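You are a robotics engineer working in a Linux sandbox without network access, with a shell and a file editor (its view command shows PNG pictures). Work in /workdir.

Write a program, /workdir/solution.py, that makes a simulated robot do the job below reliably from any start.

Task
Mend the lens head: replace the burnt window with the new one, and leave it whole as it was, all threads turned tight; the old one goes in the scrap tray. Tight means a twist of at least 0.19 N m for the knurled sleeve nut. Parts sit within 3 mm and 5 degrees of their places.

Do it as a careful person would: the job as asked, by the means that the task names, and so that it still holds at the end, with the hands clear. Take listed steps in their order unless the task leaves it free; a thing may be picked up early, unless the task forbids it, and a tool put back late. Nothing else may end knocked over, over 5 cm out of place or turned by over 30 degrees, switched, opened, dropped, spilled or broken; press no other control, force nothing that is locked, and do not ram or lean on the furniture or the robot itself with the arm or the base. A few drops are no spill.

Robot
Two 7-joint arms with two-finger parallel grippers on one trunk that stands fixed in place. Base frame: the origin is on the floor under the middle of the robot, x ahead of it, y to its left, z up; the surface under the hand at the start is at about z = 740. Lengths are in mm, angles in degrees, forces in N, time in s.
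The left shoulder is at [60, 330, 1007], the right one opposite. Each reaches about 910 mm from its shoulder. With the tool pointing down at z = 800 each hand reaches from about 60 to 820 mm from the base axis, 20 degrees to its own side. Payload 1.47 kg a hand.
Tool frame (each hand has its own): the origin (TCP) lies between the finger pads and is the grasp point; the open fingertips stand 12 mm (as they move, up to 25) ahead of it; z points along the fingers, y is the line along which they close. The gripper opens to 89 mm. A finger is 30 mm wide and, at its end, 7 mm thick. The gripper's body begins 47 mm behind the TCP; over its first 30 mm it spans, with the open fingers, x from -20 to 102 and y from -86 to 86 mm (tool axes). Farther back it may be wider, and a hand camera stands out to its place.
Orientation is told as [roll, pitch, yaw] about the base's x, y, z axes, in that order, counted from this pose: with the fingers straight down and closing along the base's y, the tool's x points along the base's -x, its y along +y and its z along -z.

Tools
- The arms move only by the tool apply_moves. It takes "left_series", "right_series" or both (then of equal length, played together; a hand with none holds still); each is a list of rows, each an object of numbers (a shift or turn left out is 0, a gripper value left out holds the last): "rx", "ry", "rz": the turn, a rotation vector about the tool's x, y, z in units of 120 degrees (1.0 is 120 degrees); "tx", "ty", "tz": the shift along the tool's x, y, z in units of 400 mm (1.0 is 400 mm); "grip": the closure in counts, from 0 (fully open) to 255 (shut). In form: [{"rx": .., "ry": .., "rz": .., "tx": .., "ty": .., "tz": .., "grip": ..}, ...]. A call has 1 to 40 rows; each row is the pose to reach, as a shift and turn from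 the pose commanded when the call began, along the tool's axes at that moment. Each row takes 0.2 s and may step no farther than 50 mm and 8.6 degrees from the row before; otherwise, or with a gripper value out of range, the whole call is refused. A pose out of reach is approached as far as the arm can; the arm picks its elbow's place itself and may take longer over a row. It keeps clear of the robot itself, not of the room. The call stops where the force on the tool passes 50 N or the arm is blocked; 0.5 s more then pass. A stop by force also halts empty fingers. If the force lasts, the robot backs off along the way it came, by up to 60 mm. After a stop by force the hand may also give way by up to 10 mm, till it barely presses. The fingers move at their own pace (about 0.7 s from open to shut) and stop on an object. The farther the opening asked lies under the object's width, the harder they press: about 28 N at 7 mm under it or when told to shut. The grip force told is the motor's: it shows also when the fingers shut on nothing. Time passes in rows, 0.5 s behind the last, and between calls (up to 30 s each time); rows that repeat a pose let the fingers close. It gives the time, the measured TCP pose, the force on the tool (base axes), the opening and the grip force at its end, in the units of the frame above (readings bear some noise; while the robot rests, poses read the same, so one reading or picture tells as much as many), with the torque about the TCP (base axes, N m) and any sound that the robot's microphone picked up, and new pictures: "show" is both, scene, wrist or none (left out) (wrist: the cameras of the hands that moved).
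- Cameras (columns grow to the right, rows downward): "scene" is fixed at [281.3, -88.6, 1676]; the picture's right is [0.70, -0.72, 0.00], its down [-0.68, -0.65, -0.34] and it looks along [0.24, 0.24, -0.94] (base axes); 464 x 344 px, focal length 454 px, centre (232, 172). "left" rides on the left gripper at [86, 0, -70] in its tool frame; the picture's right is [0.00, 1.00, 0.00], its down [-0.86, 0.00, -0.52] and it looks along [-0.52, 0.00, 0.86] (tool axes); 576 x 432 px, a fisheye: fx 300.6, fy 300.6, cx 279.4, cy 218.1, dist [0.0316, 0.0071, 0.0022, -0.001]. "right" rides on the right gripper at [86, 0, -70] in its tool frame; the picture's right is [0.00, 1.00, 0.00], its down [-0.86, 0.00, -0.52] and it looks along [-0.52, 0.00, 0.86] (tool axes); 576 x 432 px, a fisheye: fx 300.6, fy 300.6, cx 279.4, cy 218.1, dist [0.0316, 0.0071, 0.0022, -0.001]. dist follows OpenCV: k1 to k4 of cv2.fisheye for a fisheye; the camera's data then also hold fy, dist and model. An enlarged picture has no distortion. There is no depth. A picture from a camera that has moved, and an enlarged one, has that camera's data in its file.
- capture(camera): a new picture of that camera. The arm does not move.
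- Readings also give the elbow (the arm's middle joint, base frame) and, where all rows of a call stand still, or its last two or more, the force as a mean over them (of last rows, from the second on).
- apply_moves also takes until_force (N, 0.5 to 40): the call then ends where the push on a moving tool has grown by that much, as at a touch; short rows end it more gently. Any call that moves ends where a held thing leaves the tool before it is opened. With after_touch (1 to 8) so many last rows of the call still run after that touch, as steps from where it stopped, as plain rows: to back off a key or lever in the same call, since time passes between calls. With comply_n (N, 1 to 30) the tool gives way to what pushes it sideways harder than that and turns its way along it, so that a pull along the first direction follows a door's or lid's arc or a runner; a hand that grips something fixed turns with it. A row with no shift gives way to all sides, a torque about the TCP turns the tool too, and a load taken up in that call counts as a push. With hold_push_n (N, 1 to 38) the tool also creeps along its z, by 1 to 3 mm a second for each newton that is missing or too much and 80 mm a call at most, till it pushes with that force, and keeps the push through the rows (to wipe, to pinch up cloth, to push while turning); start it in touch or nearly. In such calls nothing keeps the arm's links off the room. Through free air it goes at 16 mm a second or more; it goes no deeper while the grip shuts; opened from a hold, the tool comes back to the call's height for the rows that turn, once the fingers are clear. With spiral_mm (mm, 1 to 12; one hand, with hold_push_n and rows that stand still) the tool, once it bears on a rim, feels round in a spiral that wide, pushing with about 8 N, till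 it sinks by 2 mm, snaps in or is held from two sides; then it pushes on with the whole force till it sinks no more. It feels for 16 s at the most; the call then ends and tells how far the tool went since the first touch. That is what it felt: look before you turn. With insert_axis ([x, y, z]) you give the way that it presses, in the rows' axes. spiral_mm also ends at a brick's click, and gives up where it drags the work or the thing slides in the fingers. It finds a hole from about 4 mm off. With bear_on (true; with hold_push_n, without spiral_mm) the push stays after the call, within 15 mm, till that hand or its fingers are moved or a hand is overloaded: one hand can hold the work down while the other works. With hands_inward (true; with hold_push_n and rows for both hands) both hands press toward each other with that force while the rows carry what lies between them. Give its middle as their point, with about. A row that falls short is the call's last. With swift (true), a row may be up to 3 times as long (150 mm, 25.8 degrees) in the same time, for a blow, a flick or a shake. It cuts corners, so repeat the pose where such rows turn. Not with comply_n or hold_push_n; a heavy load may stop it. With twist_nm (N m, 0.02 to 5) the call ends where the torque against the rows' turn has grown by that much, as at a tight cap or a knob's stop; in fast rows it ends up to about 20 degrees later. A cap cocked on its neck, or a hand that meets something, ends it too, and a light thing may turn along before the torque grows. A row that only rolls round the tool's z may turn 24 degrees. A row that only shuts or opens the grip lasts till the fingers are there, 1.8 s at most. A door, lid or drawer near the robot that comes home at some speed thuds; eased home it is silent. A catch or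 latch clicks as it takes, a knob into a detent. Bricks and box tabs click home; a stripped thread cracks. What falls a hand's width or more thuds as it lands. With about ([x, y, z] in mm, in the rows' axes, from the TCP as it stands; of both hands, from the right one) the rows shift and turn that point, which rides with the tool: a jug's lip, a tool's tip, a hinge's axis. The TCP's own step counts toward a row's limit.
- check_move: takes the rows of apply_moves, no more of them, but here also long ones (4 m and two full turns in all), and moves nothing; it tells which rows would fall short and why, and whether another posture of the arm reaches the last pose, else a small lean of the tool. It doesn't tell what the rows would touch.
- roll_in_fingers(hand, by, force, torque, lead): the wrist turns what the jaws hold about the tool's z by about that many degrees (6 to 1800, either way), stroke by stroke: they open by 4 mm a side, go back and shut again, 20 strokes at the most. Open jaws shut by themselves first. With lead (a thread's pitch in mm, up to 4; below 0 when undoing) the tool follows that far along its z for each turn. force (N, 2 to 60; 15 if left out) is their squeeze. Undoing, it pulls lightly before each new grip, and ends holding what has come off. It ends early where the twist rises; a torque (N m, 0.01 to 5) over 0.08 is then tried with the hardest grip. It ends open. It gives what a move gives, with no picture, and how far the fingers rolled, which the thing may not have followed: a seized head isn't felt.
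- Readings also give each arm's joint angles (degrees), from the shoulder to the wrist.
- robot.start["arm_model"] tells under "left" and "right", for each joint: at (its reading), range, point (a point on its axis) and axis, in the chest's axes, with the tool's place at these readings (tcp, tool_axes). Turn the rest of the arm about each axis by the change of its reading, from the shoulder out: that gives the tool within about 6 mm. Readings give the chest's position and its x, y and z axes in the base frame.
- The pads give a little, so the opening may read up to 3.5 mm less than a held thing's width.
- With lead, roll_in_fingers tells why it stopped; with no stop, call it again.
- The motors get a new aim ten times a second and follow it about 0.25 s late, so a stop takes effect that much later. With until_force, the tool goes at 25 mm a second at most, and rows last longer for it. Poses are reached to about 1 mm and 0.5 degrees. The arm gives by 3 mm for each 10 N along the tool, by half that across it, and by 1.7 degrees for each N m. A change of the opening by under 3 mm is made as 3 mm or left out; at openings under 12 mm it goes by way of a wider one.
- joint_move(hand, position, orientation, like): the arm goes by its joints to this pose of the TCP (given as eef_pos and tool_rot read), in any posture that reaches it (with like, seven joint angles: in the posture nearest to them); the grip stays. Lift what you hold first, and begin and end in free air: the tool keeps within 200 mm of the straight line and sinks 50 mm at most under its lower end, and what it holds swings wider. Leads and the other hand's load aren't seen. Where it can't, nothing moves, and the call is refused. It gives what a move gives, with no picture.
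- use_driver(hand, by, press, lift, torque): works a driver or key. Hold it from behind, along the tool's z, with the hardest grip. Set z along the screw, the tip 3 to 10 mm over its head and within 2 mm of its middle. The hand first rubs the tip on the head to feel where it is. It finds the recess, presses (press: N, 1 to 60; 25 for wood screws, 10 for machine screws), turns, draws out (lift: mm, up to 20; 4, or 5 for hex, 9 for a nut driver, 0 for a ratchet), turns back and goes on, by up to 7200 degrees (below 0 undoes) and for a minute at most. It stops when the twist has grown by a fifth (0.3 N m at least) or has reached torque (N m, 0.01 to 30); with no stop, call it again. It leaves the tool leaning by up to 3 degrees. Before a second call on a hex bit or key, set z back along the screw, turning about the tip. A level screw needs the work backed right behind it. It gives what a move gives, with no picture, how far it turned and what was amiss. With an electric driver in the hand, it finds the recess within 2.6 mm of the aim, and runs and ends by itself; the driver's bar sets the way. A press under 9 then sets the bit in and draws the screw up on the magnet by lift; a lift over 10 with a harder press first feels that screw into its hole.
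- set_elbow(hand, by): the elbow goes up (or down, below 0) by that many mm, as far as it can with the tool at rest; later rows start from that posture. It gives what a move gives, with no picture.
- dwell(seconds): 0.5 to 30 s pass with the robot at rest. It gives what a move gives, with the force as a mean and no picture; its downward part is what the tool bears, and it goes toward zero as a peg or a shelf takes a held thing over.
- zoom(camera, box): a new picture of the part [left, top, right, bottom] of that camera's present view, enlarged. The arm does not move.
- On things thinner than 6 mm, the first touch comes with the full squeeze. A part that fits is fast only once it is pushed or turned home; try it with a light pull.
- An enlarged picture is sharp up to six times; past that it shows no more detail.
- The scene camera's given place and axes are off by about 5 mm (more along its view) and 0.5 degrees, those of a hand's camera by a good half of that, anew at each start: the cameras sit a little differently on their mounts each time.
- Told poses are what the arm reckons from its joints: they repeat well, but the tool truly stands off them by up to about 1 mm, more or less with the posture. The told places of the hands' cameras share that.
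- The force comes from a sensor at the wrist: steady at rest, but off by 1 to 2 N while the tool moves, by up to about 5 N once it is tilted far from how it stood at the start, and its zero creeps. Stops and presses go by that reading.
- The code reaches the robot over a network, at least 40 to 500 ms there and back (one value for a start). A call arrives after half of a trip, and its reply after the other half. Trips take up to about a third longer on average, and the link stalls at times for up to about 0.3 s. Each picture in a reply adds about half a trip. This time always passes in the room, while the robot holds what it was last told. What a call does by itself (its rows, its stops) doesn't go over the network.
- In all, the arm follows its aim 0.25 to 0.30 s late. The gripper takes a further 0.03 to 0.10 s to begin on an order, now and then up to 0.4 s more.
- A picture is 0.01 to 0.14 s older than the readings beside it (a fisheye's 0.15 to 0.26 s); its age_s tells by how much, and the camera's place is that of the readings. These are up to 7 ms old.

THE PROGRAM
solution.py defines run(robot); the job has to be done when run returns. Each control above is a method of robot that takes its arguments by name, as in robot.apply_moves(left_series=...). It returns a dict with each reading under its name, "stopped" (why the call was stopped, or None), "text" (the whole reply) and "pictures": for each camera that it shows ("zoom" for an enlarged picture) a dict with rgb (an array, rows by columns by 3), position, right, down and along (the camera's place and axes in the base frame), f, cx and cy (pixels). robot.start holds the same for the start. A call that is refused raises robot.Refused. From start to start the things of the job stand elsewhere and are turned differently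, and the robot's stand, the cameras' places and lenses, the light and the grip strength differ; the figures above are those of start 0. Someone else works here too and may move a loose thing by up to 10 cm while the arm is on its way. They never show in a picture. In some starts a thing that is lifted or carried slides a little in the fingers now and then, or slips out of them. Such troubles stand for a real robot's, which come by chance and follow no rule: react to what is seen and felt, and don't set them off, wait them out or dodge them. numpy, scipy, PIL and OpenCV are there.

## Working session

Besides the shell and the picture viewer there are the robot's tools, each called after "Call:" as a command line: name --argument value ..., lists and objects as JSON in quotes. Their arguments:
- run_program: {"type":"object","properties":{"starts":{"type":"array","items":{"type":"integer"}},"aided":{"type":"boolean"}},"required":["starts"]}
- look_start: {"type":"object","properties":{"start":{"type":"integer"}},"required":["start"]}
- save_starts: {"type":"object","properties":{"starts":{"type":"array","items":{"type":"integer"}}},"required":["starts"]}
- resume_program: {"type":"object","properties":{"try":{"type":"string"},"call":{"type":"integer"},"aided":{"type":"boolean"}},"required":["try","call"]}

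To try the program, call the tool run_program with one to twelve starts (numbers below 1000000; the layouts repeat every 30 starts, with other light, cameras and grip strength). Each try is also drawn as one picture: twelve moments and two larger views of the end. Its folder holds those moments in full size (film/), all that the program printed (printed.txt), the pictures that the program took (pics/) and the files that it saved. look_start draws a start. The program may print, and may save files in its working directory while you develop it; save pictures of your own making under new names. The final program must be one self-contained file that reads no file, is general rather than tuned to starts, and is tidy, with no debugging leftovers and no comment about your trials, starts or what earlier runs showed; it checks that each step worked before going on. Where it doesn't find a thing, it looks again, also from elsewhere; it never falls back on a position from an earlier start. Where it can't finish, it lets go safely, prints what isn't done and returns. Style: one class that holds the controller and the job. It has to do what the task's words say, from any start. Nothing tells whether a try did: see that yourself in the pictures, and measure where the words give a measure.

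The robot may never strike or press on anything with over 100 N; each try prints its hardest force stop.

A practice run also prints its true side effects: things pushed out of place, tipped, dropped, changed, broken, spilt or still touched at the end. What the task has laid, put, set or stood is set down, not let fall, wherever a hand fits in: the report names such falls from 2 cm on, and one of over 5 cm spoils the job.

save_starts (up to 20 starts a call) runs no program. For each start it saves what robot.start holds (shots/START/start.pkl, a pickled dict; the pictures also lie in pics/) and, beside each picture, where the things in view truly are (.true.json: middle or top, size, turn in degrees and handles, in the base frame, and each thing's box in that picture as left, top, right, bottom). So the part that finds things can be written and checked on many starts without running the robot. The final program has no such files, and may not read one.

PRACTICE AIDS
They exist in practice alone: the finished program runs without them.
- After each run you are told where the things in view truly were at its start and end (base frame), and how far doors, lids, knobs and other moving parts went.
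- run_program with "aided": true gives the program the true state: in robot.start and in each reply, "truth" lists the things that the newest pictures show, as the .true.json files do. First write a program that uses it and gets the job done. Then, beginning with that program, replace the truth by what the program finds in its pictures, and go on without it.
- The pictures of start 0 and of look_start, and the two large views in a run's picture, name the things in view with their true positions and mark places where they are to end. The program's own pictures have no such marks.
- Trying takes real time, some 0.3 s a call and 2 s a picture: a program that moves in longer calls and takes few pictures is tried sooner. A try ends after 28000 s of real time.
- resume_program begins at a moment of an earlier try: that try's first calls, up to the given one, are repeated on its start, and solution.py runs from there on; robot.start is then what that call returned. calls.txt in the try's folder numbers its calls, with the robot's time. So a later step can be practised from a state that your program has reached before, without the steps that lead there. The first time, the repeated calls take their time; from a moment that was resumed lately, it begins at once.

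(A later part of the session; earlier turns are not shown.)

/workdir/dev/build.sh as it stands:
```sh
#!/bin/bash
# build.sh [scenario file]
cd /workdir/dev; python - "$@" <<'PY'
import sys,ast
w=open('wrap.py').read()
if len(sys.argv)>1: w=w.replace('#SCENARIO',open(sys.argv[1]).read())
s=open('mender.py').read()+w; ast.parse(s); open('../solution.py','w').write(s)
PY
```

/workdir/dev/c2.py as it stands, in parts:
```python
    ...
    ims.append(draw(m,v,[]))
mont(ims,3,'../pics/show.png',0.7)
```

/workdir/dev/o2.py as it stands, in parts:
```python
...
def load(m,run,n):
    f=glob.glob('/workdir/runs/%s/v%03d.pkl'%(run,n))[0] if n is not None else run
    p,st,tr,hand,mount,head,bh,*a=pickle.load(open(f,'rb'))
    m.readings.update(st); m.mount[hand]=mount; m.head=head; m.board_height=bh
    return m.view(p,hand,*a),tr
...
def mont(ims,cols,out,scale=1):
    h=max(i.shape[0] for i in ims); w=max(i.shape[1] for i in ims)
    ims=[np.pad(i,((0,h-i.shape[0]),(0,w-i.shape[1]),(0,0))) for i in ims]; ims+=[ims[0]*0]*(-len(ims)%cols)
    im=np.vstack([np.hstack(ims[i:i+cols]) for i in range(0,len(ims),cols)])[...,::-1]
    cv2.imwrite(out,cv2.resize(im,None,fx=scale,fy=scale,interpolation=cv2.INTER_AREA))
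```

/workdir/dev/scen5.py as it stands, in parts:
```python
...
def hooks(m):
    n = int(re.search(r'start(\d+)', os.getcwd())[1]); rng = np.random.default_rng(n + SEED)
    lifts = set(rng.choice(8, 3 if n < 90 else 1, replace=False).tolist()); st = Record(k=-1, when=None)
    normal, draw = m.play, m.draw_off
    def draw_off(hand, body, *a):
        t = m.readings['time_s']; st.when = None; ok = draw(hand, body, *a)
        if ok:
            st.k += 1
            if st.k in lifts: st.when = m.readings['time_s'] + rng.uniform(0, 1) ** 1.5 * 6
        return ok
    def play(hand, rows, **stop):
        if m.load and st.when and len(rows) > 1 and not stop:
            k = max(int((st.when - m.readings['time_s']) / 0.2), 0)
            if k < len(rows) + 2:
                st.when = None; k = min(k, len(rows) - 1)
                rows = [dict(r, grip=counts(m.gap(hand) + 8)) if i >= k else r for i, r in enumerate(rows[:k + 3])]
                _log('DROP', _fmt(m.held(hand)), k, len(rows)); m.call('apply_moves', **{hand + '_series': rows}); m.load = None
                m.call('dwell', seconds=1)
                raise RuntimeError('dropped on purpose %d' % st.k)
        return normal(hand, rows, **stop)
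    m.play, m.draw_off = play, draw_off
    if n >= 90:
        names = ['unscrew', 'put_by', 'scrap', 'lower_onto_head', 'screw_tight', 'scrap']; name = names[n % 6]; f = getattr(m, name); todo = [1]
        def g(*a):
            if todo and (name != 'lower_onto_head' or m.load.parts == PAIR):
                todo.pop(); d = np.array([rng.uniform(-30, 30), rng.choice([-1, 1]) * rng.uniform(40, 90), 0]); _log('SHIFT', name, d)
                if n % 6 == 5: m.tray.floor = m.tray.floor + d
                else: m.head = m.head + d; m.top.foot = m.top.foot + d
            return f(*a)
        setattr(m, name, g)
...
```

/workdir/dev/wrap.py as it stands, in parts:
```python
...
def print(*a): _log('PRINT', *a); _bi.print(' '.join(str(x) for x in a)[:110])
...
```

Call:
run_program --starts '[96,97,98,99,100,101,102,103,104,105,106,107]'

```text
start 96: the program ran to its end; ended at 332 s after 226 calls; force stops 0; side effects: none; picture: runs/022_start96/film.png
truly, at the start (base frame, mm): new window middle [641.0, -246.0, 761.0], turned 45.0 degrees; copper nozzle middle [567.0, -20.0, 868.0], turned -90.0 degrees; knurled sleeve nut middle [567.0, -20.0, 840.0], turned -90.0 degrees; scrap tray top [577.0, 225.0, 756.0], turned -90.0 degrees; scrap tray middle [577.0, 225.0, 766.0], turned -90.0 degrees; lens head middle [567.0, -20.0, 791.0], turned -90.0 degrees; teal kit board middle [532.0, -20.0, 746.0], turned -90.0 degrees
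truly, at the end (base frame, mm): copper nozzle middle [567.0, -20.0, 868.0], turned -90.0 degrees; knurled sleeve nut middle [567.0, -20.0, 840.0], turned -39.0 degrees; burnt window middle [577.0, 222.0, 765.0], turned -90.0 degrees; scrap tray top [577.0, 225.0, 756.0], turned -90.0 degrees; scrap tray middle [577.0, 225.0, 766.0], turned -90.0 degrees
The lens head is mended.

start 97: the program ran to its end; ended at 414 s after 256 calls; force stops 0; side effects: none; picture: runs/022_start97/film.png
truly, at the start (base frame, mm): new window middle [530.0, -222.0, 761.0], turned -99.0 degrees; copper nozzle middle [517.0, -120.0, 868.0], turned -90.0 degrees; knurled sleeve nut middle [517.0, -120.0, 840.0], turned -90.0 degrees; scrap tray top [527.0, 125.0, 756.0], turned -90.0 degrees; scrap tray middle [527.0, 125.0, 766.0], turned -90.0 degrees; lens head middle [517.0, -120.0, 791.0], turned -90.0 degrees; teal kit board middle [482.0, -120.0, 746.0], turned -90.0 degrees; lens head leaflet middle [794.0, -64.0, 873.0], turned -105.0 degrees
truly, at the end (base frame, mm): air ring middle [518.0, -119.0, 847.0], turned -91.0 degrees; copper nozzle middle [518.0, -119.0, 868.0], turned -91.0 degrees; knurled sleeve nut middle [517.0, -120.0, 840.0], turned -57.0 degrees; burnt window middle [528.0, 123.0, 765.0], turned -90.0 degrees; scrap tray top [527.0, 125.0, 756.0], turned -90.0 degrees; lens head middle [517.0, -120.0, 791.0], turned -90.0 degrees; teal kit board middle [482.0, -120.0, 746.0], turned -90.0 degrees; scrap tray middle [527.0, 125.0, 766.0], turned -90.0 degrees
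Taking stock again: the right hand was stopped: stopped in row 11 (right hand): the held thing left the tool; the commanded pose is now the measured one
The lens head is mended.

start 98: the program ran to its end; ended at 379 s after 249 calls; force stops 0; side effects: none; picture: runs/022_start98/film.png
truly, at the start (base frame, mm): new window middle [468.0, -295.0, 761.0], turned 48.0 degrees; copper nozzle middle [517.0, -70.0, 868.0], turned -90.0 degrees; knurled sleeve nut middle [517.0, -70.0, 840.0], turned -90.0 degrees; scrap tray top [527.0, 175.0, 756.0], turned -90.0 degrees; lens head middle [517.0, -70.0, 791.0], turned -90.0 degrees; teal kit board middle [482.0, -70.0, 746.0], turned -90.0 degrees; scrap tray middle [527.0, 175.0, 766.0], turned -90.0 degrees; lens head leaflet middle [781.0, -126.0, 873.0], turned -104.0 degrees
truly, at the end (base frame, mm): air ring middle [518.0, -69.0, 847.0], turned -120.0 degrees; copper nozzle middle [518.0, -69.0, 868.0], turned -120.0 degrees; knurled sleeve nut middle [517.0, -70.0, 840.0], turned -59.0 degrees; burnt window middle [528.0, 174.0, 765.0], turned -89.0 degrees; scrap tray top [527.0, 175.0, 756.0], turned -90.0 degrees; scrap tray middle [527.0, 175.0, 766.0], turned -90.0 degrees
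Taking stock again: the right hand was stopped: stopped in row 6 (right hand): the held thing left the tool; the commanded pose is now the measured one
The lens head is mended.

start 99: the program ran to its end; ended at 333 s after 230 calls; force stops 0; side effects: none; picture: runs/022_start99/film.png
truly, at the start (base frame, mm): new window middle [508.0, -240.0, 761.0], turned -125.0 degrees; copper nozzle middle [567.0, -20.0, 868.0], turned -90.0 degrees; knurled sleeve nut middle [567.0, -20.0, 840.0], turned -90.0 degrees; scrap tray top [577.0, 225.0, 756.0], turned -90.0 degrees; lens head middle [567.0, -20.0, 791.0], turned -90.0 degrees; teal kit board middle [532.0, -20.0, 746.0], turned -90.0 degrees; scrap tray middle [577.0, 225.0, 766.0], turned -90.0 degrees
truly, at the end (base frame, mm): copper nozzle middle [567.0, -19.0, 868.0], turned -90.0 degrees; knurled sleeve nut middle [567.0, -20.0, 840.0], turned -40.0 degrees; burnt window middle [577.0, 223.0, 765.0], turned -90.0 degrees; scrap tray top [577.0, 225.0, 756.0], turned -90.0 degrees; scrap tray middle [577.0, 225.0, 766.0], turned -90.0 degrees
The lens head is mended.

start 100: the program ran to its end; ended at 373 s after 243 calls; force stops 0; side effects: none; picture: runs/022_start100/film.png
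truly, at the start (base frame, mm): new window middle [493.0, -86.0, 761.0], turned 121.0 degrees; copper nozzle middle [517.0, 80.0, 868.0], turned -90.0 degrees; knurled sleeve nut middle [517.0, 80.0, 840.0], turned -90.0 degrees; scrap tray top [527.0, 325.0, 756.0], turned -90.0 degrees; lens head middle [517.0, 80.0, 791.0], turned -90.0 degrees; teal kit board middle [482.0, 80.0, 746.0], turned -90.0 degrees; scrap tray middle [527.0, 325.0, 766.0], turned -90.0 degrees
truly, at the end (base frame, mm): copper nozzle middle [516.0, 80.0, 868.0], turned -118.0 degrees; knurled sleeve nut middle [517.0, 80.0, 840.0], turned -67.0 degrees; burnt window middle [527.0, 324.0, 765.0], turned -90.0 degrees; scrap tray top [527.0, 325.0, 756.0], turned -90.0 degrees; scrap tray middle [527.0, 325.0, 766.0], turned -90.0 degrees
Taking stock again: the new window is not where it was
The lens head is mended.

start 101: the program ran to its end; ended at 344 s after 227 calls; force stops 0; side effects: none; picture: runs/022_start101/film.png
truly, at the start (base frame, mm): new window middle [487.0, -205.0, 761.0], turned 18.0 degrees; copper nozzle middle [517.0, -70.0, 868.0], turned -90.0 degrees; knurled sleeve nut middle [517.0, -70.0, 840.0], turned -90.0 degrees; scrap tray top [527.0, 175.0, 756.0], turned -90.0 degrees; scrap tray middle [527.0, 175.0, 766.0], turned -90.0 degrees; lens head middle [517.0, -70.0, 791.0], turned -90.0 degrees; teal kit board middle [482.0, -70.0, 746.0], turned -90.0 degrees
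truly, at the end (base frame, mm): copper nozzle middle [517.0, -70.0, 868.0], turned -110.0 degrees; knurled sleeve nut middle [517.0, -70.0, 840.0], turned -46.0 degrees; burnt window middle [527.0, 174.0, 765.0], turned -90.0 degrees; scrap tray top [527.0, 175.0, 756.0], turned -90.0 degrees; scrap tray middle [527.0, 175.0, 766.0], turned -90.0 degrees
The lens head is mended.

start 102: the program ran to its end; ended at 343 s after 231 calls; force stops 0; side effects: none; picture: runs/022_start102/film.png
truly, at the start (base frame, mm): new window middle [506.0, -263.0, 761.0], turned -161.0 degrees; copper nozzle middle [567.0, -20.0, 868.0], turned -90.0 degrees; knurled sleeve nut middle [567.0, -20.0, 840.0], turned -90.0 degrees; scrap tray top [577.0, 225.0, 756.0], turned -90.0 degrees; scrap tray middle [577.0, 225.0, 766.0], turned -90.0 degrees; lens head middle [567.0, -20.0, 791.0], turned -90.0 degrees; teal kit board middle [532.0, -20.0, 746.0], turned -90.0 degrees
truly, at the end (base frame, mm): copper nozzle middle [566.0, -20.0, 868.0], turned -91.0 degrees; knurled sleeve nut middle [567.0, -20.0, 840.0], turned -37.0 degrees; burnt window middle [577.0, 224.0, 765.0], turned -100.0 degrees; scrap tray top [577.0, 225.0, 756.0], turned -90.0 degrees; scrap tray middle [577.0, 225.0, 766.0], turned -90.0 degrees
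The lens head is mended.

start 103: the program ran to its end; ended at 336 s after 224 calls; force stops 0; side effects: none; picture: runs/022_start103/film.png
truly, at the start (base frame, mm): new window middle [435.0, -159.0, 761.0], turned -77.0 degrees; copper nozzle middle [517.0, -20.0, 868.0], turned -90.0 degrees; knurled sleeve nut middle [517.0, -20.0, 840.0], turned -90.0 degrees; scrap tray top [527.0, 225.0, 756.0], turned -90.0 degrees; lens head middle [517.0, -20.0, 791.0], turned -90.0 degrees; teal kit board middle [482.0, -20.0, 746.0], turned -90.0 degrees; scrap tray middle [527.0, 225.0, 766.0], turned -90.0 degrees
truly, at the end (base frame, mm): copper nozzle middle [518.0, -20.0, 868.0], turned -71.0 degrees; knurled sleeve nut middle [517.0, -20.0, 840.0], turned -37.0 degrees; burnt window middle [527.0, 224.0, 765.0], turned -90.0 degrees; scrap tray top [527.0, 225.0, 756.0], turned -90.0 degrees; scrap tray middle [527.0, 225.0, 766.0], turned -90.0 degrees
The lens head is mended.

start 104: the program ran to its end; ended at 354 s after 221 calls; force stops 0; side effects: none; picture: runs/022_start104/film.png
truly, at the start (base frame, mm): new window middle [412.0, -381.0, 761.0], turned -46.0 degrees; copper nozzle middle [467.0, -120.0, 868.0], turned -90.0 degrees; knurled sleeve nut middle [467.0, -120.0, 840.0], turned -90.0 degrees; scrap tray top [477.0, 125.0, 756.0], turned -90.0 degrees; scrap tray middle [477.0, 125.0, 766.0], turned -90.0 degrees; lens head middle [467.0, -120.0, 791.0], turned -90.0 degrees; teal kit board middle [432.0, -120.0, 746.0], turned -90.0 degrees
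truly, at the end (base frame, mm): copper nozzle middle [467.0, -119.0, 868.0], turned -90.0 degrees; knurled sleeve nut middle [468.0, -119.0, 840.0], turned -47.0 degrees; burnt window middle [478.0, 124.0, 765.0], turned -90.0 degrees; scrap tray top [477.0, 125.0, 756.0], turned -90.0 degrees; lens head middle [468.0, -119.0, 791.0], turned -90.0 degrees; scrap tray middle [477.0, 125.0, 766.0], turned -90.0 degrees; teal kit board middle [432.0, -120.0, 746.0], turned -90.0 degrees
The lens head is mended.

start 105: the program ran to its end; ended at 485 s after 297 calls; force stops 0; side effects: none; picture: runs/022_start105/film.png
truly, at the start (base frame, mm): new window middle [491.0, -226.0, 761.0], turned 12.0 degrees; copper nozzle middle [517.0, -20.0, 868.0], turned -90.0 degrees; knurled sleeve nut middle [517.0, -20.0, 840.0], turned -90.0 degrees; scrap tray top [527.0, 225.0, 756.0], turned -90.0 degrees; scrap tray middle [527.0, 225.0, 766.0], turned -90.0 degrees; lens head middle [517.0, -20.0, 791.0], turned -90.0 degrees; teal kit board middle [482.0, -20.0, 746.0], turned -90.0 degrees
truly, at the end (base frame, mm): copper nozzle middle [518.0, -20.0, 868.0], turned -120.0 degrees; knurled sleeve nut middle [517.0, -20.0, 840.0], turned -66.0 degrees; burnt window middle [529.0, 224.0, 765.0], turned -89.0 degrees; scrap tray top [527.0, 225.0, 756.0], turned -90.0 degrees; scrap tray middle [527.0, 225.0, 766.0], turned -90.0 degrees
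Taking stock again: the new window does not go onto its seat
The lens head is mended.

start 106: the program ran to its end; ended at 357 s after 230 calls; force stops 0; side effects: none; picture: runs/022_start106/film.png
truly, at the start (base frame, mm): new window middle [522.0, -188.0, 761.0], turned -95.0 degrees; copper nozzle middle [517.0, -70.0, 868.0], turned -90.0 degrees; knurled sleeve nut middle [517.0, -70.0, 840.0], turned -90.0 degrees; scrap tray top [527.0, 175.0, 756.0], turned -90.0 degrees; lens head middle [517.0, -70.0, 791.0], turned -90.0 degrees; teal kit board middle [482.0, -70.0, 746.0], turned -90.0 degrees; scrap tray middle [527.0, 175.0, 766.0], turned -90.0 degrees
truly, at the end (base frame, mm): copper nozzle middle [518.0, -70.0, 868.0], turned -109.0 degrees; knurled sleeve nut middle [517.0, -70.0, 840.0], turned -38.0 degrees; burnt window middle [528.0, 173.0, 765.0], turned -100.0 degrees; scrap tray top [527.0, 175.0, 756.0], turned -90.0 degrees; scrap tray middle [527.0, 175.0, 766.0], turned -90.0 degrees
The lens head is mended.

start 107: the program ran to its end; ended at 385 s after 233 calls; force stops 0; side effects: none; picture: runs/022_start107/film.png
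truly, at the start (base frame, mm): new window middle [449.0, -155.0, 761.0], turned 99.0 degrees; copper nozzle middle [467.0, 80.0, 868.0], turned -90.0 degrees; knurled sleeve nut middle [467.0, 80.0, 840.0], turned -90.0 degrees; scrap tray top [477.0, 325.0, 756.0], turned -90.0 degrees; lens head middle [467.0, 80.0, 791.0], turned -90.0 degrees; scrap tray middle [477.0, 325.0, 766.0], turned -90.0 degrees; teal kit board middle [432.0, 80.0, 746.0], turned -90.0 degrees; lens head leaflet middle [709.0, 66.0, 873.0], turned -96.0 degrees; blue t-shirt middle [643.0, -421.0, 786.0], its own corners (two of the hem, then the upper outer ends) [[686.0, -323.0, 742.0], [668.0, -355.0, 741.0], [604.0, -324.0, 771.0], [618.0, -325.0, 744.0]], the middle of its top edge [622.0, -479.0, 819.0], 12% lying open
truly, at the end (base frame, mm): copper nozzle middle [467.0, 80.0, 868.0], turned -91.0 degrees; knurled sleeve nut middle [467.0, 80.0, 840.0], turned -68.0 degrees; burnt window middle [477.0, 324.0, 765.0], turned -90.0 degrees; scrap tray top [477.0, 325.0, 756.0], turned -90.0 degrees; scrap tray middle [477.0, 325.0, 766.0], turned -90.0 degrees; blue t-shirt middle [643.0, -421.0, 786.0], its own corners (two of the hem, then the upper outer ends) [[686.0, -323.0, 742.0], [668.0, -355.0, 741.0], [604.0, -324.0, 771.0], [618.0, -325.0, 744.0]], the middle of its top edge [622.0, -479.0, 819.0], 12% lying open; lens head middle [467.0, 80.0, 791.0], turned -91.0 degrees; teal kit board middle [432.0, 80.0, 746.0], turned -90.0 degrees
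The lens head is mended.
```

```bash
cd /workdir; ls runs/022_start105 runs/022_start105/pics | head -150 | tr '\n' ' '; echo; head -5 runs/022_start105/calls.txt; sed -n 95,215p runs/022_start105/calls.txt | cut -c1-170
```

```text
runs/022_start105: calls.txt film film.png pics printed.txt solution.py  runs/022_start105/pics: 000_left.json 000_left.png 000_right.json 000_right.png 000_scene.json 000_scene.png 005_right.json 005_right.png 006_zoom.json 006_zoom.png 008_zoom.json 008_zoom.png 011_zoom.json 011_zoom.png 013_zoom.json 013_zoom.png 026_zoom.json 026_zoom.png 028_right.json 028_right.png 029_zoom.json 029_zoom.png 036_zoom.json 036_zoom.png 037_zoom.json 037_zoom.png 073_zoom.json 073_zoom.png 080_zoom.json 080_zoom.png 089_zoom.json 089_zoom.png 090_zoom.json 090_zoom.png 100_zoom.json 100_zoom.png 107_zoom.json 107_zoom.png 112_left.json 112_left.png 113_zoom.json 113_zoom.png 115_zoom.json 115_zoom.png 118_zoom.json 118_zoom.png 124_zoom.json 124_zoom.png 127_zoom.json 127_zoom.png 135_left.json 135_left.png 136_zoom.json 136_zoom.png 144_zoom.json 144_zoom.png 145_left.json 145_left.png 153_zoom.json 153_zoom.png 154_zoom.json 154_zoom.png 162_zoom.json 162_zoom.png 163_zoom.json 163_zoom.png 164_zoom.json 164_zoom.png 169_zoom.json 169_zoom.png 170_zoom.json 170_zoom.png 171_zoom.json 171_zoom.png 174_zoom.json 174_zoom.png 175_zoom.json 175_zoom.png 176_zoom.json 176_zoom.png 181_zoom.json 181_zoom.png 182_zoom.json 182_zoom.png 183_zoom.json 183_zoom.png 200_zoom.json 200_zoom.png 205_right.json 205_right.png 206_zoom.json 206_zoom.png 208_zoom.json 208_zoom.png 211_right.json 211_right.png 212_zoom.json 212_zoom.png 213_zoom.json 213_zoom.png 214_zoom.json 214_zoom.png 221_zoom.json 221_zoom.png 222_zoom.json 222_zoom.png 230_zoom.json 230_zoom.png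 231_zoom.json 231_zoom.png 233_zoom.json 233_zoom.png 234_zoom.json 234_zoom.png 240_zoom.json 240_zoom.png 247_zoom.json 247_zoom.png 248_zoom.json 248_zoom.png 255_zoom.json 255_zoom.png 256_zoom.json 256_zoom.png 259_zoom.json 259_zoom.png 260_zoom.json 260_zoom.png 266_zoom.json 266_zoom.png 272_zoom.json 272_zoom.png 273_zoom.json 273_zoom.png 281_zoom.json 281_zoom.png 282_zoom.json 282_zoom.png 283_zoom.json 283_zoom.png 285_zoom.json 
1 1.5 s apply_moves
2 3.6 s apply_moves
3 5.4 s apply_moves
4 5.7 s capture
5 6.8 s zoom
95 165.7 s check_move
96 168.5 s apply_moves
97 169.9 s apply_moves
98 171.2 s apply_moves
99 172.4 s apply_moves
100 172.7 s zoom
101 174.4 s apply_moves
102 174.7 s zoom
103 177.3 s apply_moves
104 178.8 s apply_moves
105 180.4 s apply_moves
106 181.6 s apply_moves
107 185.1 s apply_moves
108 186.3 s apply_moves
109 186.6 s capture
110 187.3 s zoom
111 189.3 s apply_moves
112 191.5 s apply_moves
113 193.5 s apply_moves
114 194.7 s apply_moves
115 196.4 s apply_moves
116 197.8 s apply_moves
117 198.1 s zoom
118 198.8 s capture
119 201.2 s apply_moves
120 203.8 s apply_moves
121 204.1 s check_move
122 205.2 s check_move
123 207.6 s apply_moves
124 209.0 s apply_moves
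125 209.3 s zoom
126 209.9 s zoom
127 212.5 s apply_moves
128 214.3 s apply_moves
129 216.0 s apply_moves
130 218.0 s apply_moves
131 221.2 s apply_moves
132 222.5 s apply_moves
133 222.8 s zoom
134 223.6 s zoom
135 225.4 s zoom
136 227.1 s apply_moves
137 229.0 s apply_moves
138 230.4 s apply_moves
139 231.7 s apply_moves
140 232.0 s zoom
141 232.7 s zoom
142 234.4 s zoom
143 236.1 s apply_moves
144 236.3 s zoom
145 237.1 s zoom
146 238.7 s zoom
147 240.3 s apply_moves
148 242.1 s apply_moves
149 243.6 s apply_moves
150 244.8 s apply_moves
151 245.2 s zoom
152 245.9 s zoom
153 247.4 s zoom
154 249.1 s apply_moves
155 250.9 s apply_moves
156 252.3 s apply_moves
157 254.1 s dwell
158 254.5 s check_move
159 255.8 s apply_moves
160 258.2 s apply_moves
161 259.8 s apply_moves
162 262.1 s apply_moves
163 265.6 s apply_moves
164 266.8 s apply_moves
165 268.5 s apply_moves
166 269.9 s apply_moves
167 271.7 s apply_moves
168 272.0 s zoom
169 273.5 s apply_moves
170 274.9 s apply_moves
171 276.6 s apply_moves
172 276.9 s capture
173 277.8 s zoom
174 280.6 s apply_moves
175 280.9 s zoom
176 283.0 s apply_moves
177 284.4 s apply_moves
178 284.7 s capture
179 286.1 s zoom
180 287.2 s zoom
181 288.6 s zoom
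182 290.1 s check_move
183 291.1 s check_move
184 292.1 s check_move
185 294.1 s apply_moves
186 295.6 s apply_moves
187 295.9 s zoom
188 296.5 s zoom
189 299.0 s apply_moves
190 300.8 s apply_moves
191 302.4 s apply_moves
192 304.5 s apply_moves
193 306.9 s apply_moves
194 308.2 s apply_moves
195 308.5 s zoom
196 309.2 s zoom
197 310.8 s apply_moves
198 311.1 s zoom
199 311.9 s zoom
200 313.5 s apply_moves
201 315.7 s apply_moves
202 316.9 s apply_moves
203 318.6 s apply_moves
204 320.0 s apply_moves
205 320.3 s zoom
206 322.1 s check_move
207 323.1 s check_move
208 324.2 s check_move
209 326.0 s apply_moves
210 327.4 s apply_moves
211 327.7 s zoom
212 328.4 s zoom
213 332.3 s apply_moves
214 333.5 s apply_moves
215 335.1 s apply_moves
```

View /workdir/runs/022_start105/film.png

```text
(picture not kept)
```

```bash
cd /workdir/dev; python - <<'EOF'
from o2 import *
import json
from PIL import Image
ims=[]
for n in (153,154,162,163,164,169,170,171,174,175,176,181,182,183,230,231,233,234):
    im=np.array(Image.open('/workdir/runs/022_start105/pics/%03d_zoom.png'%n).convert('RGB')); im=(255*(im/255.)**0.7).astype(np.uint8)
    cv2.putText(im,str(n),(5,40),0,1.4,(255,255,0),3); ims.append(im)
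mont(ims,6,'../pics/show.png',0.45)
print(json.load(open('/workdir/runs/022_start105/pics/162_zoom.json')))
EOF
```

```text
{'position': [447.0, 25.3, 940.8], 'right': [0.504, 0.8637, -0.0071], 'down': [0.7404, -0.4278, 0.5185], 'along': [0.4448, -0.2666, -0.855], 'f': 1179.5, 'cx': 322.3, 'cy': 0.3, 'age_s': 0.195}
```

View /workdir/pics/show.png

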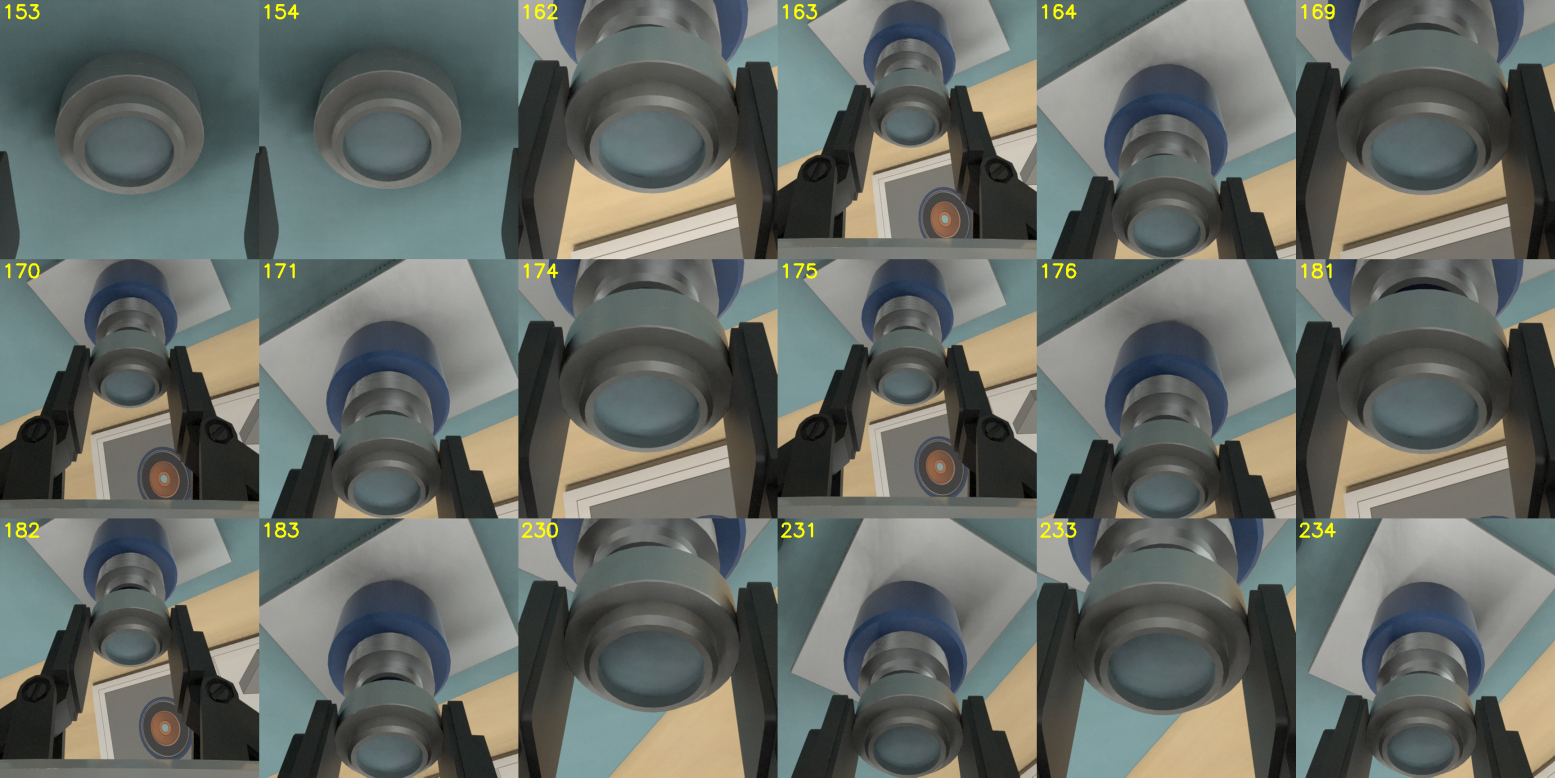

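```bash
cd /workdir/dev; sed -e 's/    lifts = set(rng.choice(8, 3 if n < 90 else 1, replace=False).tolist()); st/    if n in (105, 120, 121, 122, 123): return\n    lifts = set(rng.choice(8, 3 if n < 90 or n > 100 else 1, replace=False).tolist()); st/' -e 's/    if n >= 90:/    if 90 <= n < 100:/' scen5.py > scen6.py; head -8 scen6.py; ./build.sh scen6.py
```

```text
import os, re
def hooks(m):
    n = int(re.search(r'start(\d+)', os.getcwd())[1]); rng = np.random.default_rng(n + SEED)
    if n in (105, 120, 121, 122, 123): return
    lifts = set(rng.choice(8, 3 if n < 90 or n > 100 else 1, replace=False).tolist()); st = Record(k=-1, when=None)
    normal, draw = m.play, m.draw_off
    def draw_off(hand, body, *a):
        t = m.readings['time_s']; st.when = None; ok = draw(hand, body, *a)
```

Call:
run_program --starts '[105,77,91,120,121,122,123,124,125,126,127,128]' --aided true

```text
start 105: the program ran to its end; ended at 397 s after 233 calls; force stops 0; side effects: none; picture: runs/023_start105/film.png
truly, at the start (base frame, mm): new window middle [491.0, -226.0, 761.0], turned 12.0 degrees; copper nozzle middle [517.0, -20.0, 868.0], turned -90.0 degrees; knurled sleeve nut middle [517.0, -20.0, 840.0], turned -90.0 degrees; scrap tray top [527.0, 225.0, 756.0], turned -90.0 degrees; scrap tray middle [527.0, 225.0, 766.0], turned -90.0 degrees; lens head middle [517.0, -20.0, 791.0], turned -90.0 degrees; teal kit board middle [482.0, -20.0, 746.0], turned -90.0 degrees
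truly, at the end (base frame, mm): copper nozzle middle [518.0, -20.0, 868.0], turned -89.0 degrees; knurled sleeve nut middle [517.0, -20.0, 840.0], turned -55.0 degrees; burnt window middle [529.0, 224.0, 765.0], turned -100.0 degrees; scrap tray top [527.0, 225.0, 756.0], turned -90.0 degrees; scrap tray middle [527.0, 225.0, 766.0], turned -90.0 degrees
The lens head is mended.

start 77: the program ran to its end; ended at 512 s after 321 calls; force stops 0; side effects: none; picture: runs/023_start77/film.png
truly, at the start (base frame, mm): new window middle [449.0, -155.0, 761.0], turned 99.0 degrees; copper nozzle middle [467.0, 80.0, 868.0], turned -90.0 degrees; knurled sleeve nut middle [467.0, 80.0, 840.0], turned -90.0 degrees; scrap tray top [477.0, 325.0, 756.0], turned -90.0 degrees; lens head middle [467.0, 80.0, 791.0], turned -90.0 degrees; teal kit board middle [432.0, 80.0, 746.0], turned -90.0 degrees; lens head leaflet middle [709.0, 66.0, 873.0], turned -96.0 degrees; scrap tray middle [477.0, 325.0, 766.0], turned -90.0 degrees
truly, at the end (base frame, mm): copper nozzle middle [466.0, 79.0, 868.0], turned -100.0 degrees; knurled sleeve nut middle [467.0, 80.0, 840.0], turned -79.0 degrees; burnt window middle [477.0, 325.0, 765.0], turned 117.0 degrees; scrap tray top [477.0, 325.0, 756.0], turned -90.0 degrees; scrap tray middle [477.0, 325.0, 766.0], turned -90.0 degrees; blue t-shirt middle [643.0, -421.0, 786.0], its own corners (two of the hem, then the upper outer ends) [[686.0, -323.0, 742.0], [667.0, -355.0, 741.0], [603.0, -324.0, 771.0], [617.0, -325.0, 744.0]], the middle of its top edge [622.0, -480.0, 819.0], 12% lying open; lens head middle [467.0, 80.0, 791.0], turned -90.0 degrees; teal kit board middle [432.0,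 80.0, 746.0], turned -90.0 degrees
Taking stock again: dropped on purpose 1
Taking stock again: dropped on purpose 2
Taking stock again: dropped on purpose 4
The lens head is mended.

start 91: the program ran to its end; ended at 1058 s after 805 calls; force stops 0; side effects: none; picture: runs/023_start91/film.png
truly, at the start (base frame, mm): new window middle [482.0, -236.0, 761.0], turned 150.0 degrees; copper nozzle middle [467.0, 30.0, 868.0], turned -90.0 degrees; knurled sleeve nut middle [467.0, 30.0, 840.0], turned -90.0 degrees; scrap tray top [477.0, 275.0, 756.0], turned -90.0 degrees; lens head middle [467.0, 30.0, 791.0], turned -90.0 degrees; teal kit board middle [432.0, 30.0, 746.0], turned -90.0 degrees; scrap tray middle [477.0, 275.0, 766.0], turned -90.0 degrees
truly, at the end (base frame, mm): new window middle [467.0, 31.0, 834.0], turned 15.0 degrees; air ring middle [467.0, 30.0, 847.0], turned -30.0 degrees; copper nozzle middle [431.0, -56.0, 766.0], turned 15.0 degrees; knurled sleeve nut middle [353.0, -190.0, 777.0], turned -74.0 degrees; burnt window middle [478.0, 275.0, 765.0], turned -115.0 degrees; scrap tray top [477.0, 275.0, 756.0], turned -90.0 degrees; scrap tray middle [477.0, 275.0, 766.0], turned -90.0 degrees; blue t-shirt middle [643.0, -471.0, 786.0], its own corners (two of the hem, then the upper outer ends) [[686.0, -373.0, 742.0], [668.0, -405.0, 741.0], [604.0, -374.0, 771.0], [618.0, -375.0, 744.0]], the middle of its top edge [622.0, -529.0, 819.0], 12% lying open
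Taking stock again: the right hand was stopped: stopped in row 6 (right hand): the held thing left the tool; t
Taking stock again: something is in the way where the part was to go
Taking stock again: dropped on purpose 3
Taking stock again: the copper nozzle is not where it was
Taking stock again: the right hand was stopped: stopped in row 12 (right hand): the held thing left the tool; 
Taking stock again: the right hand was stopped: stopped in row 4 (right hand): the held thing left the tool; t
Taking stock again: the right hand was stopped: stopped in row 5 (right hand): the held thing left the tool; t
Taking stock again: the right hand was stopped: stopped in row 6 (right hand): the held thing left the tool; t
Taking stock again: the right hand was stopped: stopped in row 5 (right hand): the held thing left the tool; t
Taking stock again: the right hand was stopped: stopped in row 6 (right hand): the held thing left the tool; t
Taking stock again: no hand finds a way to take the copper nozzle
Taking stock again: no hand finds a way to take the copper nozzle
Taking stock again: no hand finds a way to take the copper nozzle
Taking stock again: no hand finds a way to take the copper nozzle
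Not done: the head is not whole; the sleeve nut is not tightened on the new window

start 120: the program ran to its end; ended at 487 s after 257 calls; force stops 0; side effects: none; picture: runs/023_start120/film.png
truly, at the start (base frame, mm): new window middle [574.0, -103.0, 761.0], turned -99.0 degrees; copper nozzle middle [517.0, 30.0, 868.0], turned -90.0 degrees; knurled sleeve nut middle [517.0, 30.0, 840.0], turned -90.0 degrees; scrap tray top [527.0, 275.0, 756.0], turned -90.0 degrees; scrap tray middle [527.0, 275.0, 766.0], turned -90.0 degrees; lens head middle [517.0, 30.0, 791.0], turned -90.0 degrees; teal kit board middle [482.0, 30.0, 746.0], turned -90.0 degrees
truly, at the end (base frame, mm): copper nozzle middle [518.0, 30.0, 868.0], turned -90.0 degrees; knurled sleeve nut middle [518.0, 31.0, 840.0], turned -68.0 degrees; burnt window middle [528.0, 275.0, 765.0], turned -89.0 degrees; scrap tray top [527.0, 275.0, 756.0], turned -90.0 degrees; scrap tray middle [527.0, 275.0, 766.0], turned -90.0 degrees
Taking stock again: the right hand was stopped: stopped in row 7 (right hand): the held thing left the tool; t
The lens head is mended.

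start 121: the program ran to its end; ended at 386 s after 245 calls; force stops 0; side effects: none; picture: runs/023_start121/film.png
truly, at the start (base frame, mm): new window middle [482.0, -236.0, 761.0], turned 150.0 degrees; copper nozzle middle [467.0, 30.0, 868.0], turned -90.0 degrees; knurled sleeve nut middle [467.0, 30.0, 840.0], turned -90.0 degrees; scrap tray top [477.0, 275.0, 756.0], turned -90.0 degrees; lens head middle [467.0, 30.0, 791.0], turned -90.0 degrees; scrap tray middle [477.0, 275.0, 766.0], turned -90.0 degrees; teal kit board middle [432.0, 30.0, 746.0], turned -90.0 degrees
truly, at the end (base frame, mm): copper nozzle middle [467.0, 31.0, 868.0], turned -91.0 degrees; knurled sleeve nut middle [467.0, 30.0, 840.0], turned -82.0 degrees; burnt window middle [478.0, 273.0, 765.0], turned -90.0 degrees; scrap tray top [477.0, 275.0, 756.0], turned -90.0 degrees; scrap tray middle [477.0, 275.0, 766.0], turned -90.0 degrees; blue t-shirt middle [643.0, -471.0, 786.0], its own corners (two of the hem, then the upper outer ends) [[686.0, -373.0, 742.0], [667.0, -405.0, 741.0], [603.0, -374.0, 771.0], [617.0, -375.0, 744.0]], the middle of its top edge [622.0, -530.0, 819.0], 12% lying open
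The lens head is mended.

start 122: the program ran to its end; ended at 388 s after 231 calls; force stops 0; side effects: none; picture: runs/023_start122/film.png
truly, at the start (base frame, mm): new window middle [523.0, -318.0, 761.0], turned 60.0 degrees; copper nozzle middle [467.0, -70.0, 868.0], turned -90.0 degrees; knurled sleeve nut middle [467.0, -70.0, 840.0], turned -90.0 degrees; scrap tray top [477.0, 175.0, 756.0], turned -90.0 degrees; lens head middle [467.0, -70.0, 791.0], turned -90.0 degrees; teal kit board middle [432.0, -70.0, 746.0], turned -90.0 degrees; scrap tray middle [477.0, 175.0, 766.0], turned -90.0 degrees; lens head leaflet middle [715.0, -119.0, 873.0], turned -80.0 degrees
truly, at the end (base frame, mm): copper nozzle middle [467.0, -70.0, 868.0], turned -109.0 degrees; knurled sleeve nut middle [467.0, -70.0, 840.0], turned -49.0 degrees; burnt window middle [477.0, 173.0, 765.0], turned -89.0 degrees; scrap tray top [477.0, 175.0, 756.0], turned -90.0 degrees; scrap tray middle [477.0, 175.0, 766.0], turned -90.0 degrees; lens head middle [467.0, -70.0, 791.0], turned -90.0 degrees
The lens head is mended.

start 123: the program ran to its end; ended at 355 s after 235 calls; force stops 0; side effects: none; picture: runs/023_start123/film.png
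truly, at the start (base frame, mm): new window middle [382.0, -245.0, 761.0], turned 125.0 degrees; copper nozzle middle [417.0, 30.0, 868.0], turned -90.0 degrees; knurled sleeve nut middle [417.0, 30.0, 840.0], turned -90.0 degrees; scrap tray top [427.0, 275.0, 756.0], turned -90.0 degrees; lens head middle [417.0, 30.0, 791.0], turned -90.0 degrees; scrap tray middle [427.0, 275.0, 766.0], turned -90.0 degrees; teal kit board middle [382.0, 30.0, 746.0], turned -90.0 degrees; lens head leaflet middle [713.0, 37.0, 873.0], turned -73.0 degrees; blue t-shirt middle [593.0, -471.0, 786.0], its own corners (two of the hem, then the upper outer ends) [[636.0, -373.0, 742.0], [618.0, -405.0, 741.0], [554.0, -374.0, 771.0], [568.0, -375.0, 744.0]], the middle of its top edge [572.0, -529.0, 819.0], 12% lying open
truly, at the end (base frame, mm): copper nozzle middle [417.0, 29.0, 868.0], turned -109.0 degrees; knurled sleeve nut middle [417.0, 30.0, 840.0], turned -69.0 degrees; burnt window middle [427.0, 273.0, 765.0], turned -90.0 degrees; scrap tray top [427.0, 275.0, 756.0], turned -90.0 degrees; scrap tray middle [427.0, 275.0, 766.0], turned -90.0 degrees; blue t-shirt middle [593.0, -471.0, 786.0], its own corners (two of the hem, then the upper outer ends) [[636.0, -373.0, 742.0], [618.0, -405.0, 741.0], [554.0, -374.0, 771.0], [568.0, -375.0, 744.0]], the middle of its top edge [572.0, -529.0, 819.0], 12% lying open
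The lens head is mended.

start 124: the program ran to its end; ended at 679 s after 415 calls; force stops 0; side effects: none; picture: runs/023_start124/film.png
truly, at the start (base frame, mm): new window middle [412.0, -224.0, 761.0], turned 103.0 degrees; copper nozzle middle [467.0, 30.0, 868.0], turned -90.0 degrees; knurled sleeve nut middle [467.0, 30.0, 840.0], turned -90.0 degrees; scrap tray top [477.0, 275.0, 756.0], turned -90.0 degrees; scrap tray middle [477.0, 275.0, 766.0], turned -90.0 degrees; lens head middle [467.0, 30.0, 791.0], turned -90.0 degrees; teal kit board middle [432.0, 30.0, 746.0], turned -90.0 degrees; lens head leaflet middle [712.0, 5.0, 873.0], turned -103.0 degrees
truly, at the end (base frame, mm): copper nozzle middle [467.0, 28.0, 868.0], turned -87.0 degrees; knurled sleeve nut middle [468.0, 29.0, 840.0], turned 115.0 degrees; burnt window middle [478.0, 275.0, 765.0], turned -87.0 degrees; scrap tray top [477.0, 275.0, 756.0], turned -90.0 degrees; scrap tray middle [477.0, 275.0, 766.0], turned -90.0 degrees; blue t-shirt middle [643.0, -471.0, 786.0], its own corners (two of the hem, then the upper outer ends) [[686.0, -373.0, 742.0], [668.0, -405.0, 741.0], [604.0, -374.0, 771.0], [618.0, -375.0, 744.0]], the middle of its top edge [622.0, -529.0, 819.0], 12% lying open
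Taking stock again: dropped on purpose 0
Taking stock again: dropped on purpose 2
Taking stock again: dropped on purpose 5
The lens head is mended.

start 125: the program ran to its end; ended at 550 s after 318 calls; force stops 0; side effects: none; picture: runs/023_start125/film.png
truly, at the start (base frame, mm): new window middle [373.0, -126.0, 761.0], turned -142.0 degrees; copper nozzle middle [417.0, 30.0, 868.0], turned -90.0 degrees; knurled sleeve nut middle [417.0, 30.0, 840.0], turned -90.0 degrees; scrap tray top [427.0, 275.0, 756.0], turned -90.0 degrees; scrap tray middle [427.0, 275.0, 766.0], turned -90.0 degrees; lens head middle [417.0, 30.0, 791.0], turned -90.0 degrees; lens head leaflet middle [654.0, 32.0, 873.0], turned -100.0 degrees; teal kit board middle [382.0, 30.0, 746.0], turned -90.0 degrees
truly, at the end (base frame, mm): copper nozzle middle [418.0, 30.0, 868.0], turned -90.0 degrees; knurled sleeve nut middle [417.0, 30.0, 840.0], turned -84.0 degrees; burnt window middle [429.0, 274.0, 765.0], turned -92.0 degrees; scrap tray top [427.0, 275.0, 756.0], turned -90.0 degrees; scrap tray middle [427.0, 275.0, 766.0], turned -90.0 degrees; blue t-shirt middle [593.0, -471.0, 786.0], its own corners (two of the hem, then the upper outer ends) [[636.0, -373.0, 742.0], [618.0, -405.0, 741.0], [554.0, -374.0, 771.0], [568.0, -375.0, 744.0]], the middle of its top edge [572.0, -529.0, 819.0], 12% lying open
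Taking stock again: dropped on purpose 0
Taking stock again: dropped on purpose 1
Taking stock again: the right hand was stopped: stopped in row 6 (right hand): the held thing left the tool; t
Taking stock again: dropped on purpose 7
Taking stock again: the right hand was stopped: stopped in row 7 (right hand): the held thing left the tool; t
The lens head is mended.

start 126: the program ran to its end; ended at 430 s after 283 calls; force stops 0; side effects: none; picture: runs/023_start126/film.png
truly, at the start (base frame, mm): new window middle [641.0, -246.0, 761.0], turned 45.0 degrees; copper nozzle middle [567.0, -20.0, 868.0], turned -90.0 degrees; knurled sleeve nut middle [567.0, -20.0, 840.0], turned -90.0 degrees; scrap tray top [577.0, 225.0, 756.0], turned -90.0 degrees; lens head middle [567.0, -20.0, 791.0], turned -90.0 degrees; teal kit board middle [532.0, -20.0, 746.0], turned -90.0 degrees; scrap tray middle [577.0, 225.0, 766.0], turned -90.0 degrees
truly, at the end (base frame, mm): copper nozzle middle [567.0, -20.0, 868.0], turned -80.0 degrees; knurled sleeve nut middle [567.0, -20.0, 840.0], turned -44.0 degrees; burnt window middle [578.0, 225.0, 765.0], turned -80.0 degrees; scrap tray top [577.0, 225.0, 756.0], turned -90.0 degrees; scrap tray middle [577.0, 225.0, 766.0], turned -90.0 degrees
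Taking stock again: dropped on purpose 0
Taking stock again: dropped on purpose 3
Taking stock again: dropped on purpose 4
The lens head is mended.

start 127: the program ran to its end; ended at 618 s after 416 calls; force stops 0; side effects: none; picture: runs/023_start127/film.png
truly, at the start (base frame, mm): new window middle [530.0, -222.0, 761.0], turned -99.0 degrees; copper nozzle middle [517.0, -120.0, 868.0], turned -90.0 degrees; knurled sleeve nut middle [517.0, -120.0, 840.0], turned -90.0 degrees; scrap tray top [527.0, 125.0, 756.0], turned -90.0 degrees; scrap tray middle [527.0, 125.0, 766.0], turned -90.0 degrees; lens head middle [517.0, -120.0, 791.0], turned -90.0 degrees; teal kit board middle [482.0, -120.0, 746.0], turned -90.0 degrees
truly, at the end (base frame, mm): air ring middle [517.0, -120.0, 847.0], turned -120.0 degrees; copper nozzle middle [517.0, -120.0, 868.0], turned -120.0 degrees; knurled sleeve nut middle [517.0, -120.0, 840.0], turned -59.0 degrees; burnt window middle [528.0, 126.0, 765.0], turned 5.0 degrees; scrap tray top [527.0, 125.0, 756.0], turned -90.0 degrees; lens head middle [517.0, -120.0, 791.0], turned -90.0 degrees; teal kit board middle [482.0, -120.0, 746.0], turned -90.0 degrees; scrap tray middle [527.0, 125.0, 766.0], turned -90.0 degrees
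Taking stock again: the left hand was stopped: stopped in row 2 (left hand): the held thing left the tool; the
Taking stock again: the left hand was stopped: stopped in row 2 (left hand): the held thing left the tool; the
Taking stock again: dropped on purpose 4
Taking stock again: dropped on purpose 5
Taking stock again: the right hand was stopped: stopped in row 5 (right hand): the held thing left the tool; t
The lens head is mended.

start 128: the program ran to its end; ended at 455 s after 258 calls; force stops 0; side effects: none; picture: runs/023_start128/film.png
truly, at the start (base frame, mm): new window middle [468.0, -295.0, 761.0], turned 48.0 degrees; copper nozzle middle [517.0, -70.0, 868.0], turned -90.0 degrees; knurled sleeve nut middle [517.0, -70.0, 840.0], turned -90.0 degrees; scrap tray top [527.0, 175.0, 756.0], turned -90.0 degrees; lens head middle [517.0, -70.0, 791.0], turned -90.0 degrees; scrap tray middle [527.0, 175.0, 766.0], turned -90.0 degrees; teal kit board middle [482.0, -70.0, 746.0], turned -90.0 degrees
truly, at the end (base frame, mm): new window middle [516.0, -70.0, 834.0], turned 48.0 degrees; air ring middle [516.0, -70.0, 847.0], turned -90.0 degrees; copper nozzle middle [516.0, -70.0, 868.0], turned -91.0 degrees; knurled sleeve nut middle [516.0, -70.0, 840.0], turned -70.0 degrees; burnt window middle [504.0, 143.0, 765.0], turned 78.0 degrees; scrap tray top [522.0, 173.0, 756.0], turned -91.0 degrees; scrap tray middle [522.0, 173.0, 766.0], turned -91.0 degrees
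Taking stock again: dropped on purpose 1
Taking stock again: dropped on purpose 2
Taking stock again: dropped on purpose 3
The lens head is mended.
```

```bash
cd /workdir; grep -n "PRINT\|DROP\|SHIFT" runs/023_start91/log.txt | cut -c1-150; echo; grep -n "lower_onto_head" runs/023_start105/log.txt
```

```text
94:PRINT Taking stock again: the right hand was stopped: stopped in row 6 (right hand): the held thing left the tool; the commanded pose is now the me
127:SHIFT put_by [-25.4  57.5   0. ]
169:PRINT Taking stock again: something is in the way where the part was to go
320:  DROP <burnt [360.3 126.7 760.1] tilt 0.4 hd -108 m 0.00> 5 6
322:PRINT Taking stock again: dropped on purpose 3
658:PRINT Taking stock again: the copper nozzle is not where it was
719:PRINT Taking stock again: the right hand was stopped: stopped in row 12 (right hand): the held thing left the tool; the commanded pose is now the 
725:PRINT Taking stock again: the right hand was stopped: stopped in row 4 (right hand): the held thing left the tool; the commanded pose is now the m
1026:PRINT Taking stock again: the right hand was stopped: stopped in row 5 (right hand): the held thing left the tool; the commanded pose is now the 
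1163:PRINT Taking stock again: the right hand was stopped: stopped in row 6 (right hand): the held thing left the tool; the commanded pose is now the 
1300:PRINT Taking stock again: the right hand was stopped: stopped in row 5 (right hand): the held thing left the tool; the commanded pose is now the 
1502:PRINT Taking stock again: the right hand was stopped: stopped in row 6 (right hand): the held thing left the tool; the commanded pose is now the 
1769:PRINT Taking stock again: no hand finds a way to take the copper nozzle
1804:PRINT Taking stock again: no hand finds a way to take the copper nozzle
1837:PRINT Taking stock again: no hand finds a way to take the copper nozzle
1871:PRINT Taking stock again: no hand finds a way to take the copper nozzle
1877:  PRINT Not done: the head is not whole; the sleeve nut is not tightened on the new window

240:  > lower_onto_head (right)
251:  < lower_onto_head  = True cpu 1.7
289:  > lower_onto_head (right)
300:  < lower_onto_head  = False cpu 0.7
301:  > lower_onto_head (right)
309:  < lower_onto_head  = True cpu 0.7
347:  > lower_onto_head (right)
358:  < lower_onto_head  = True cpu 0.6
```

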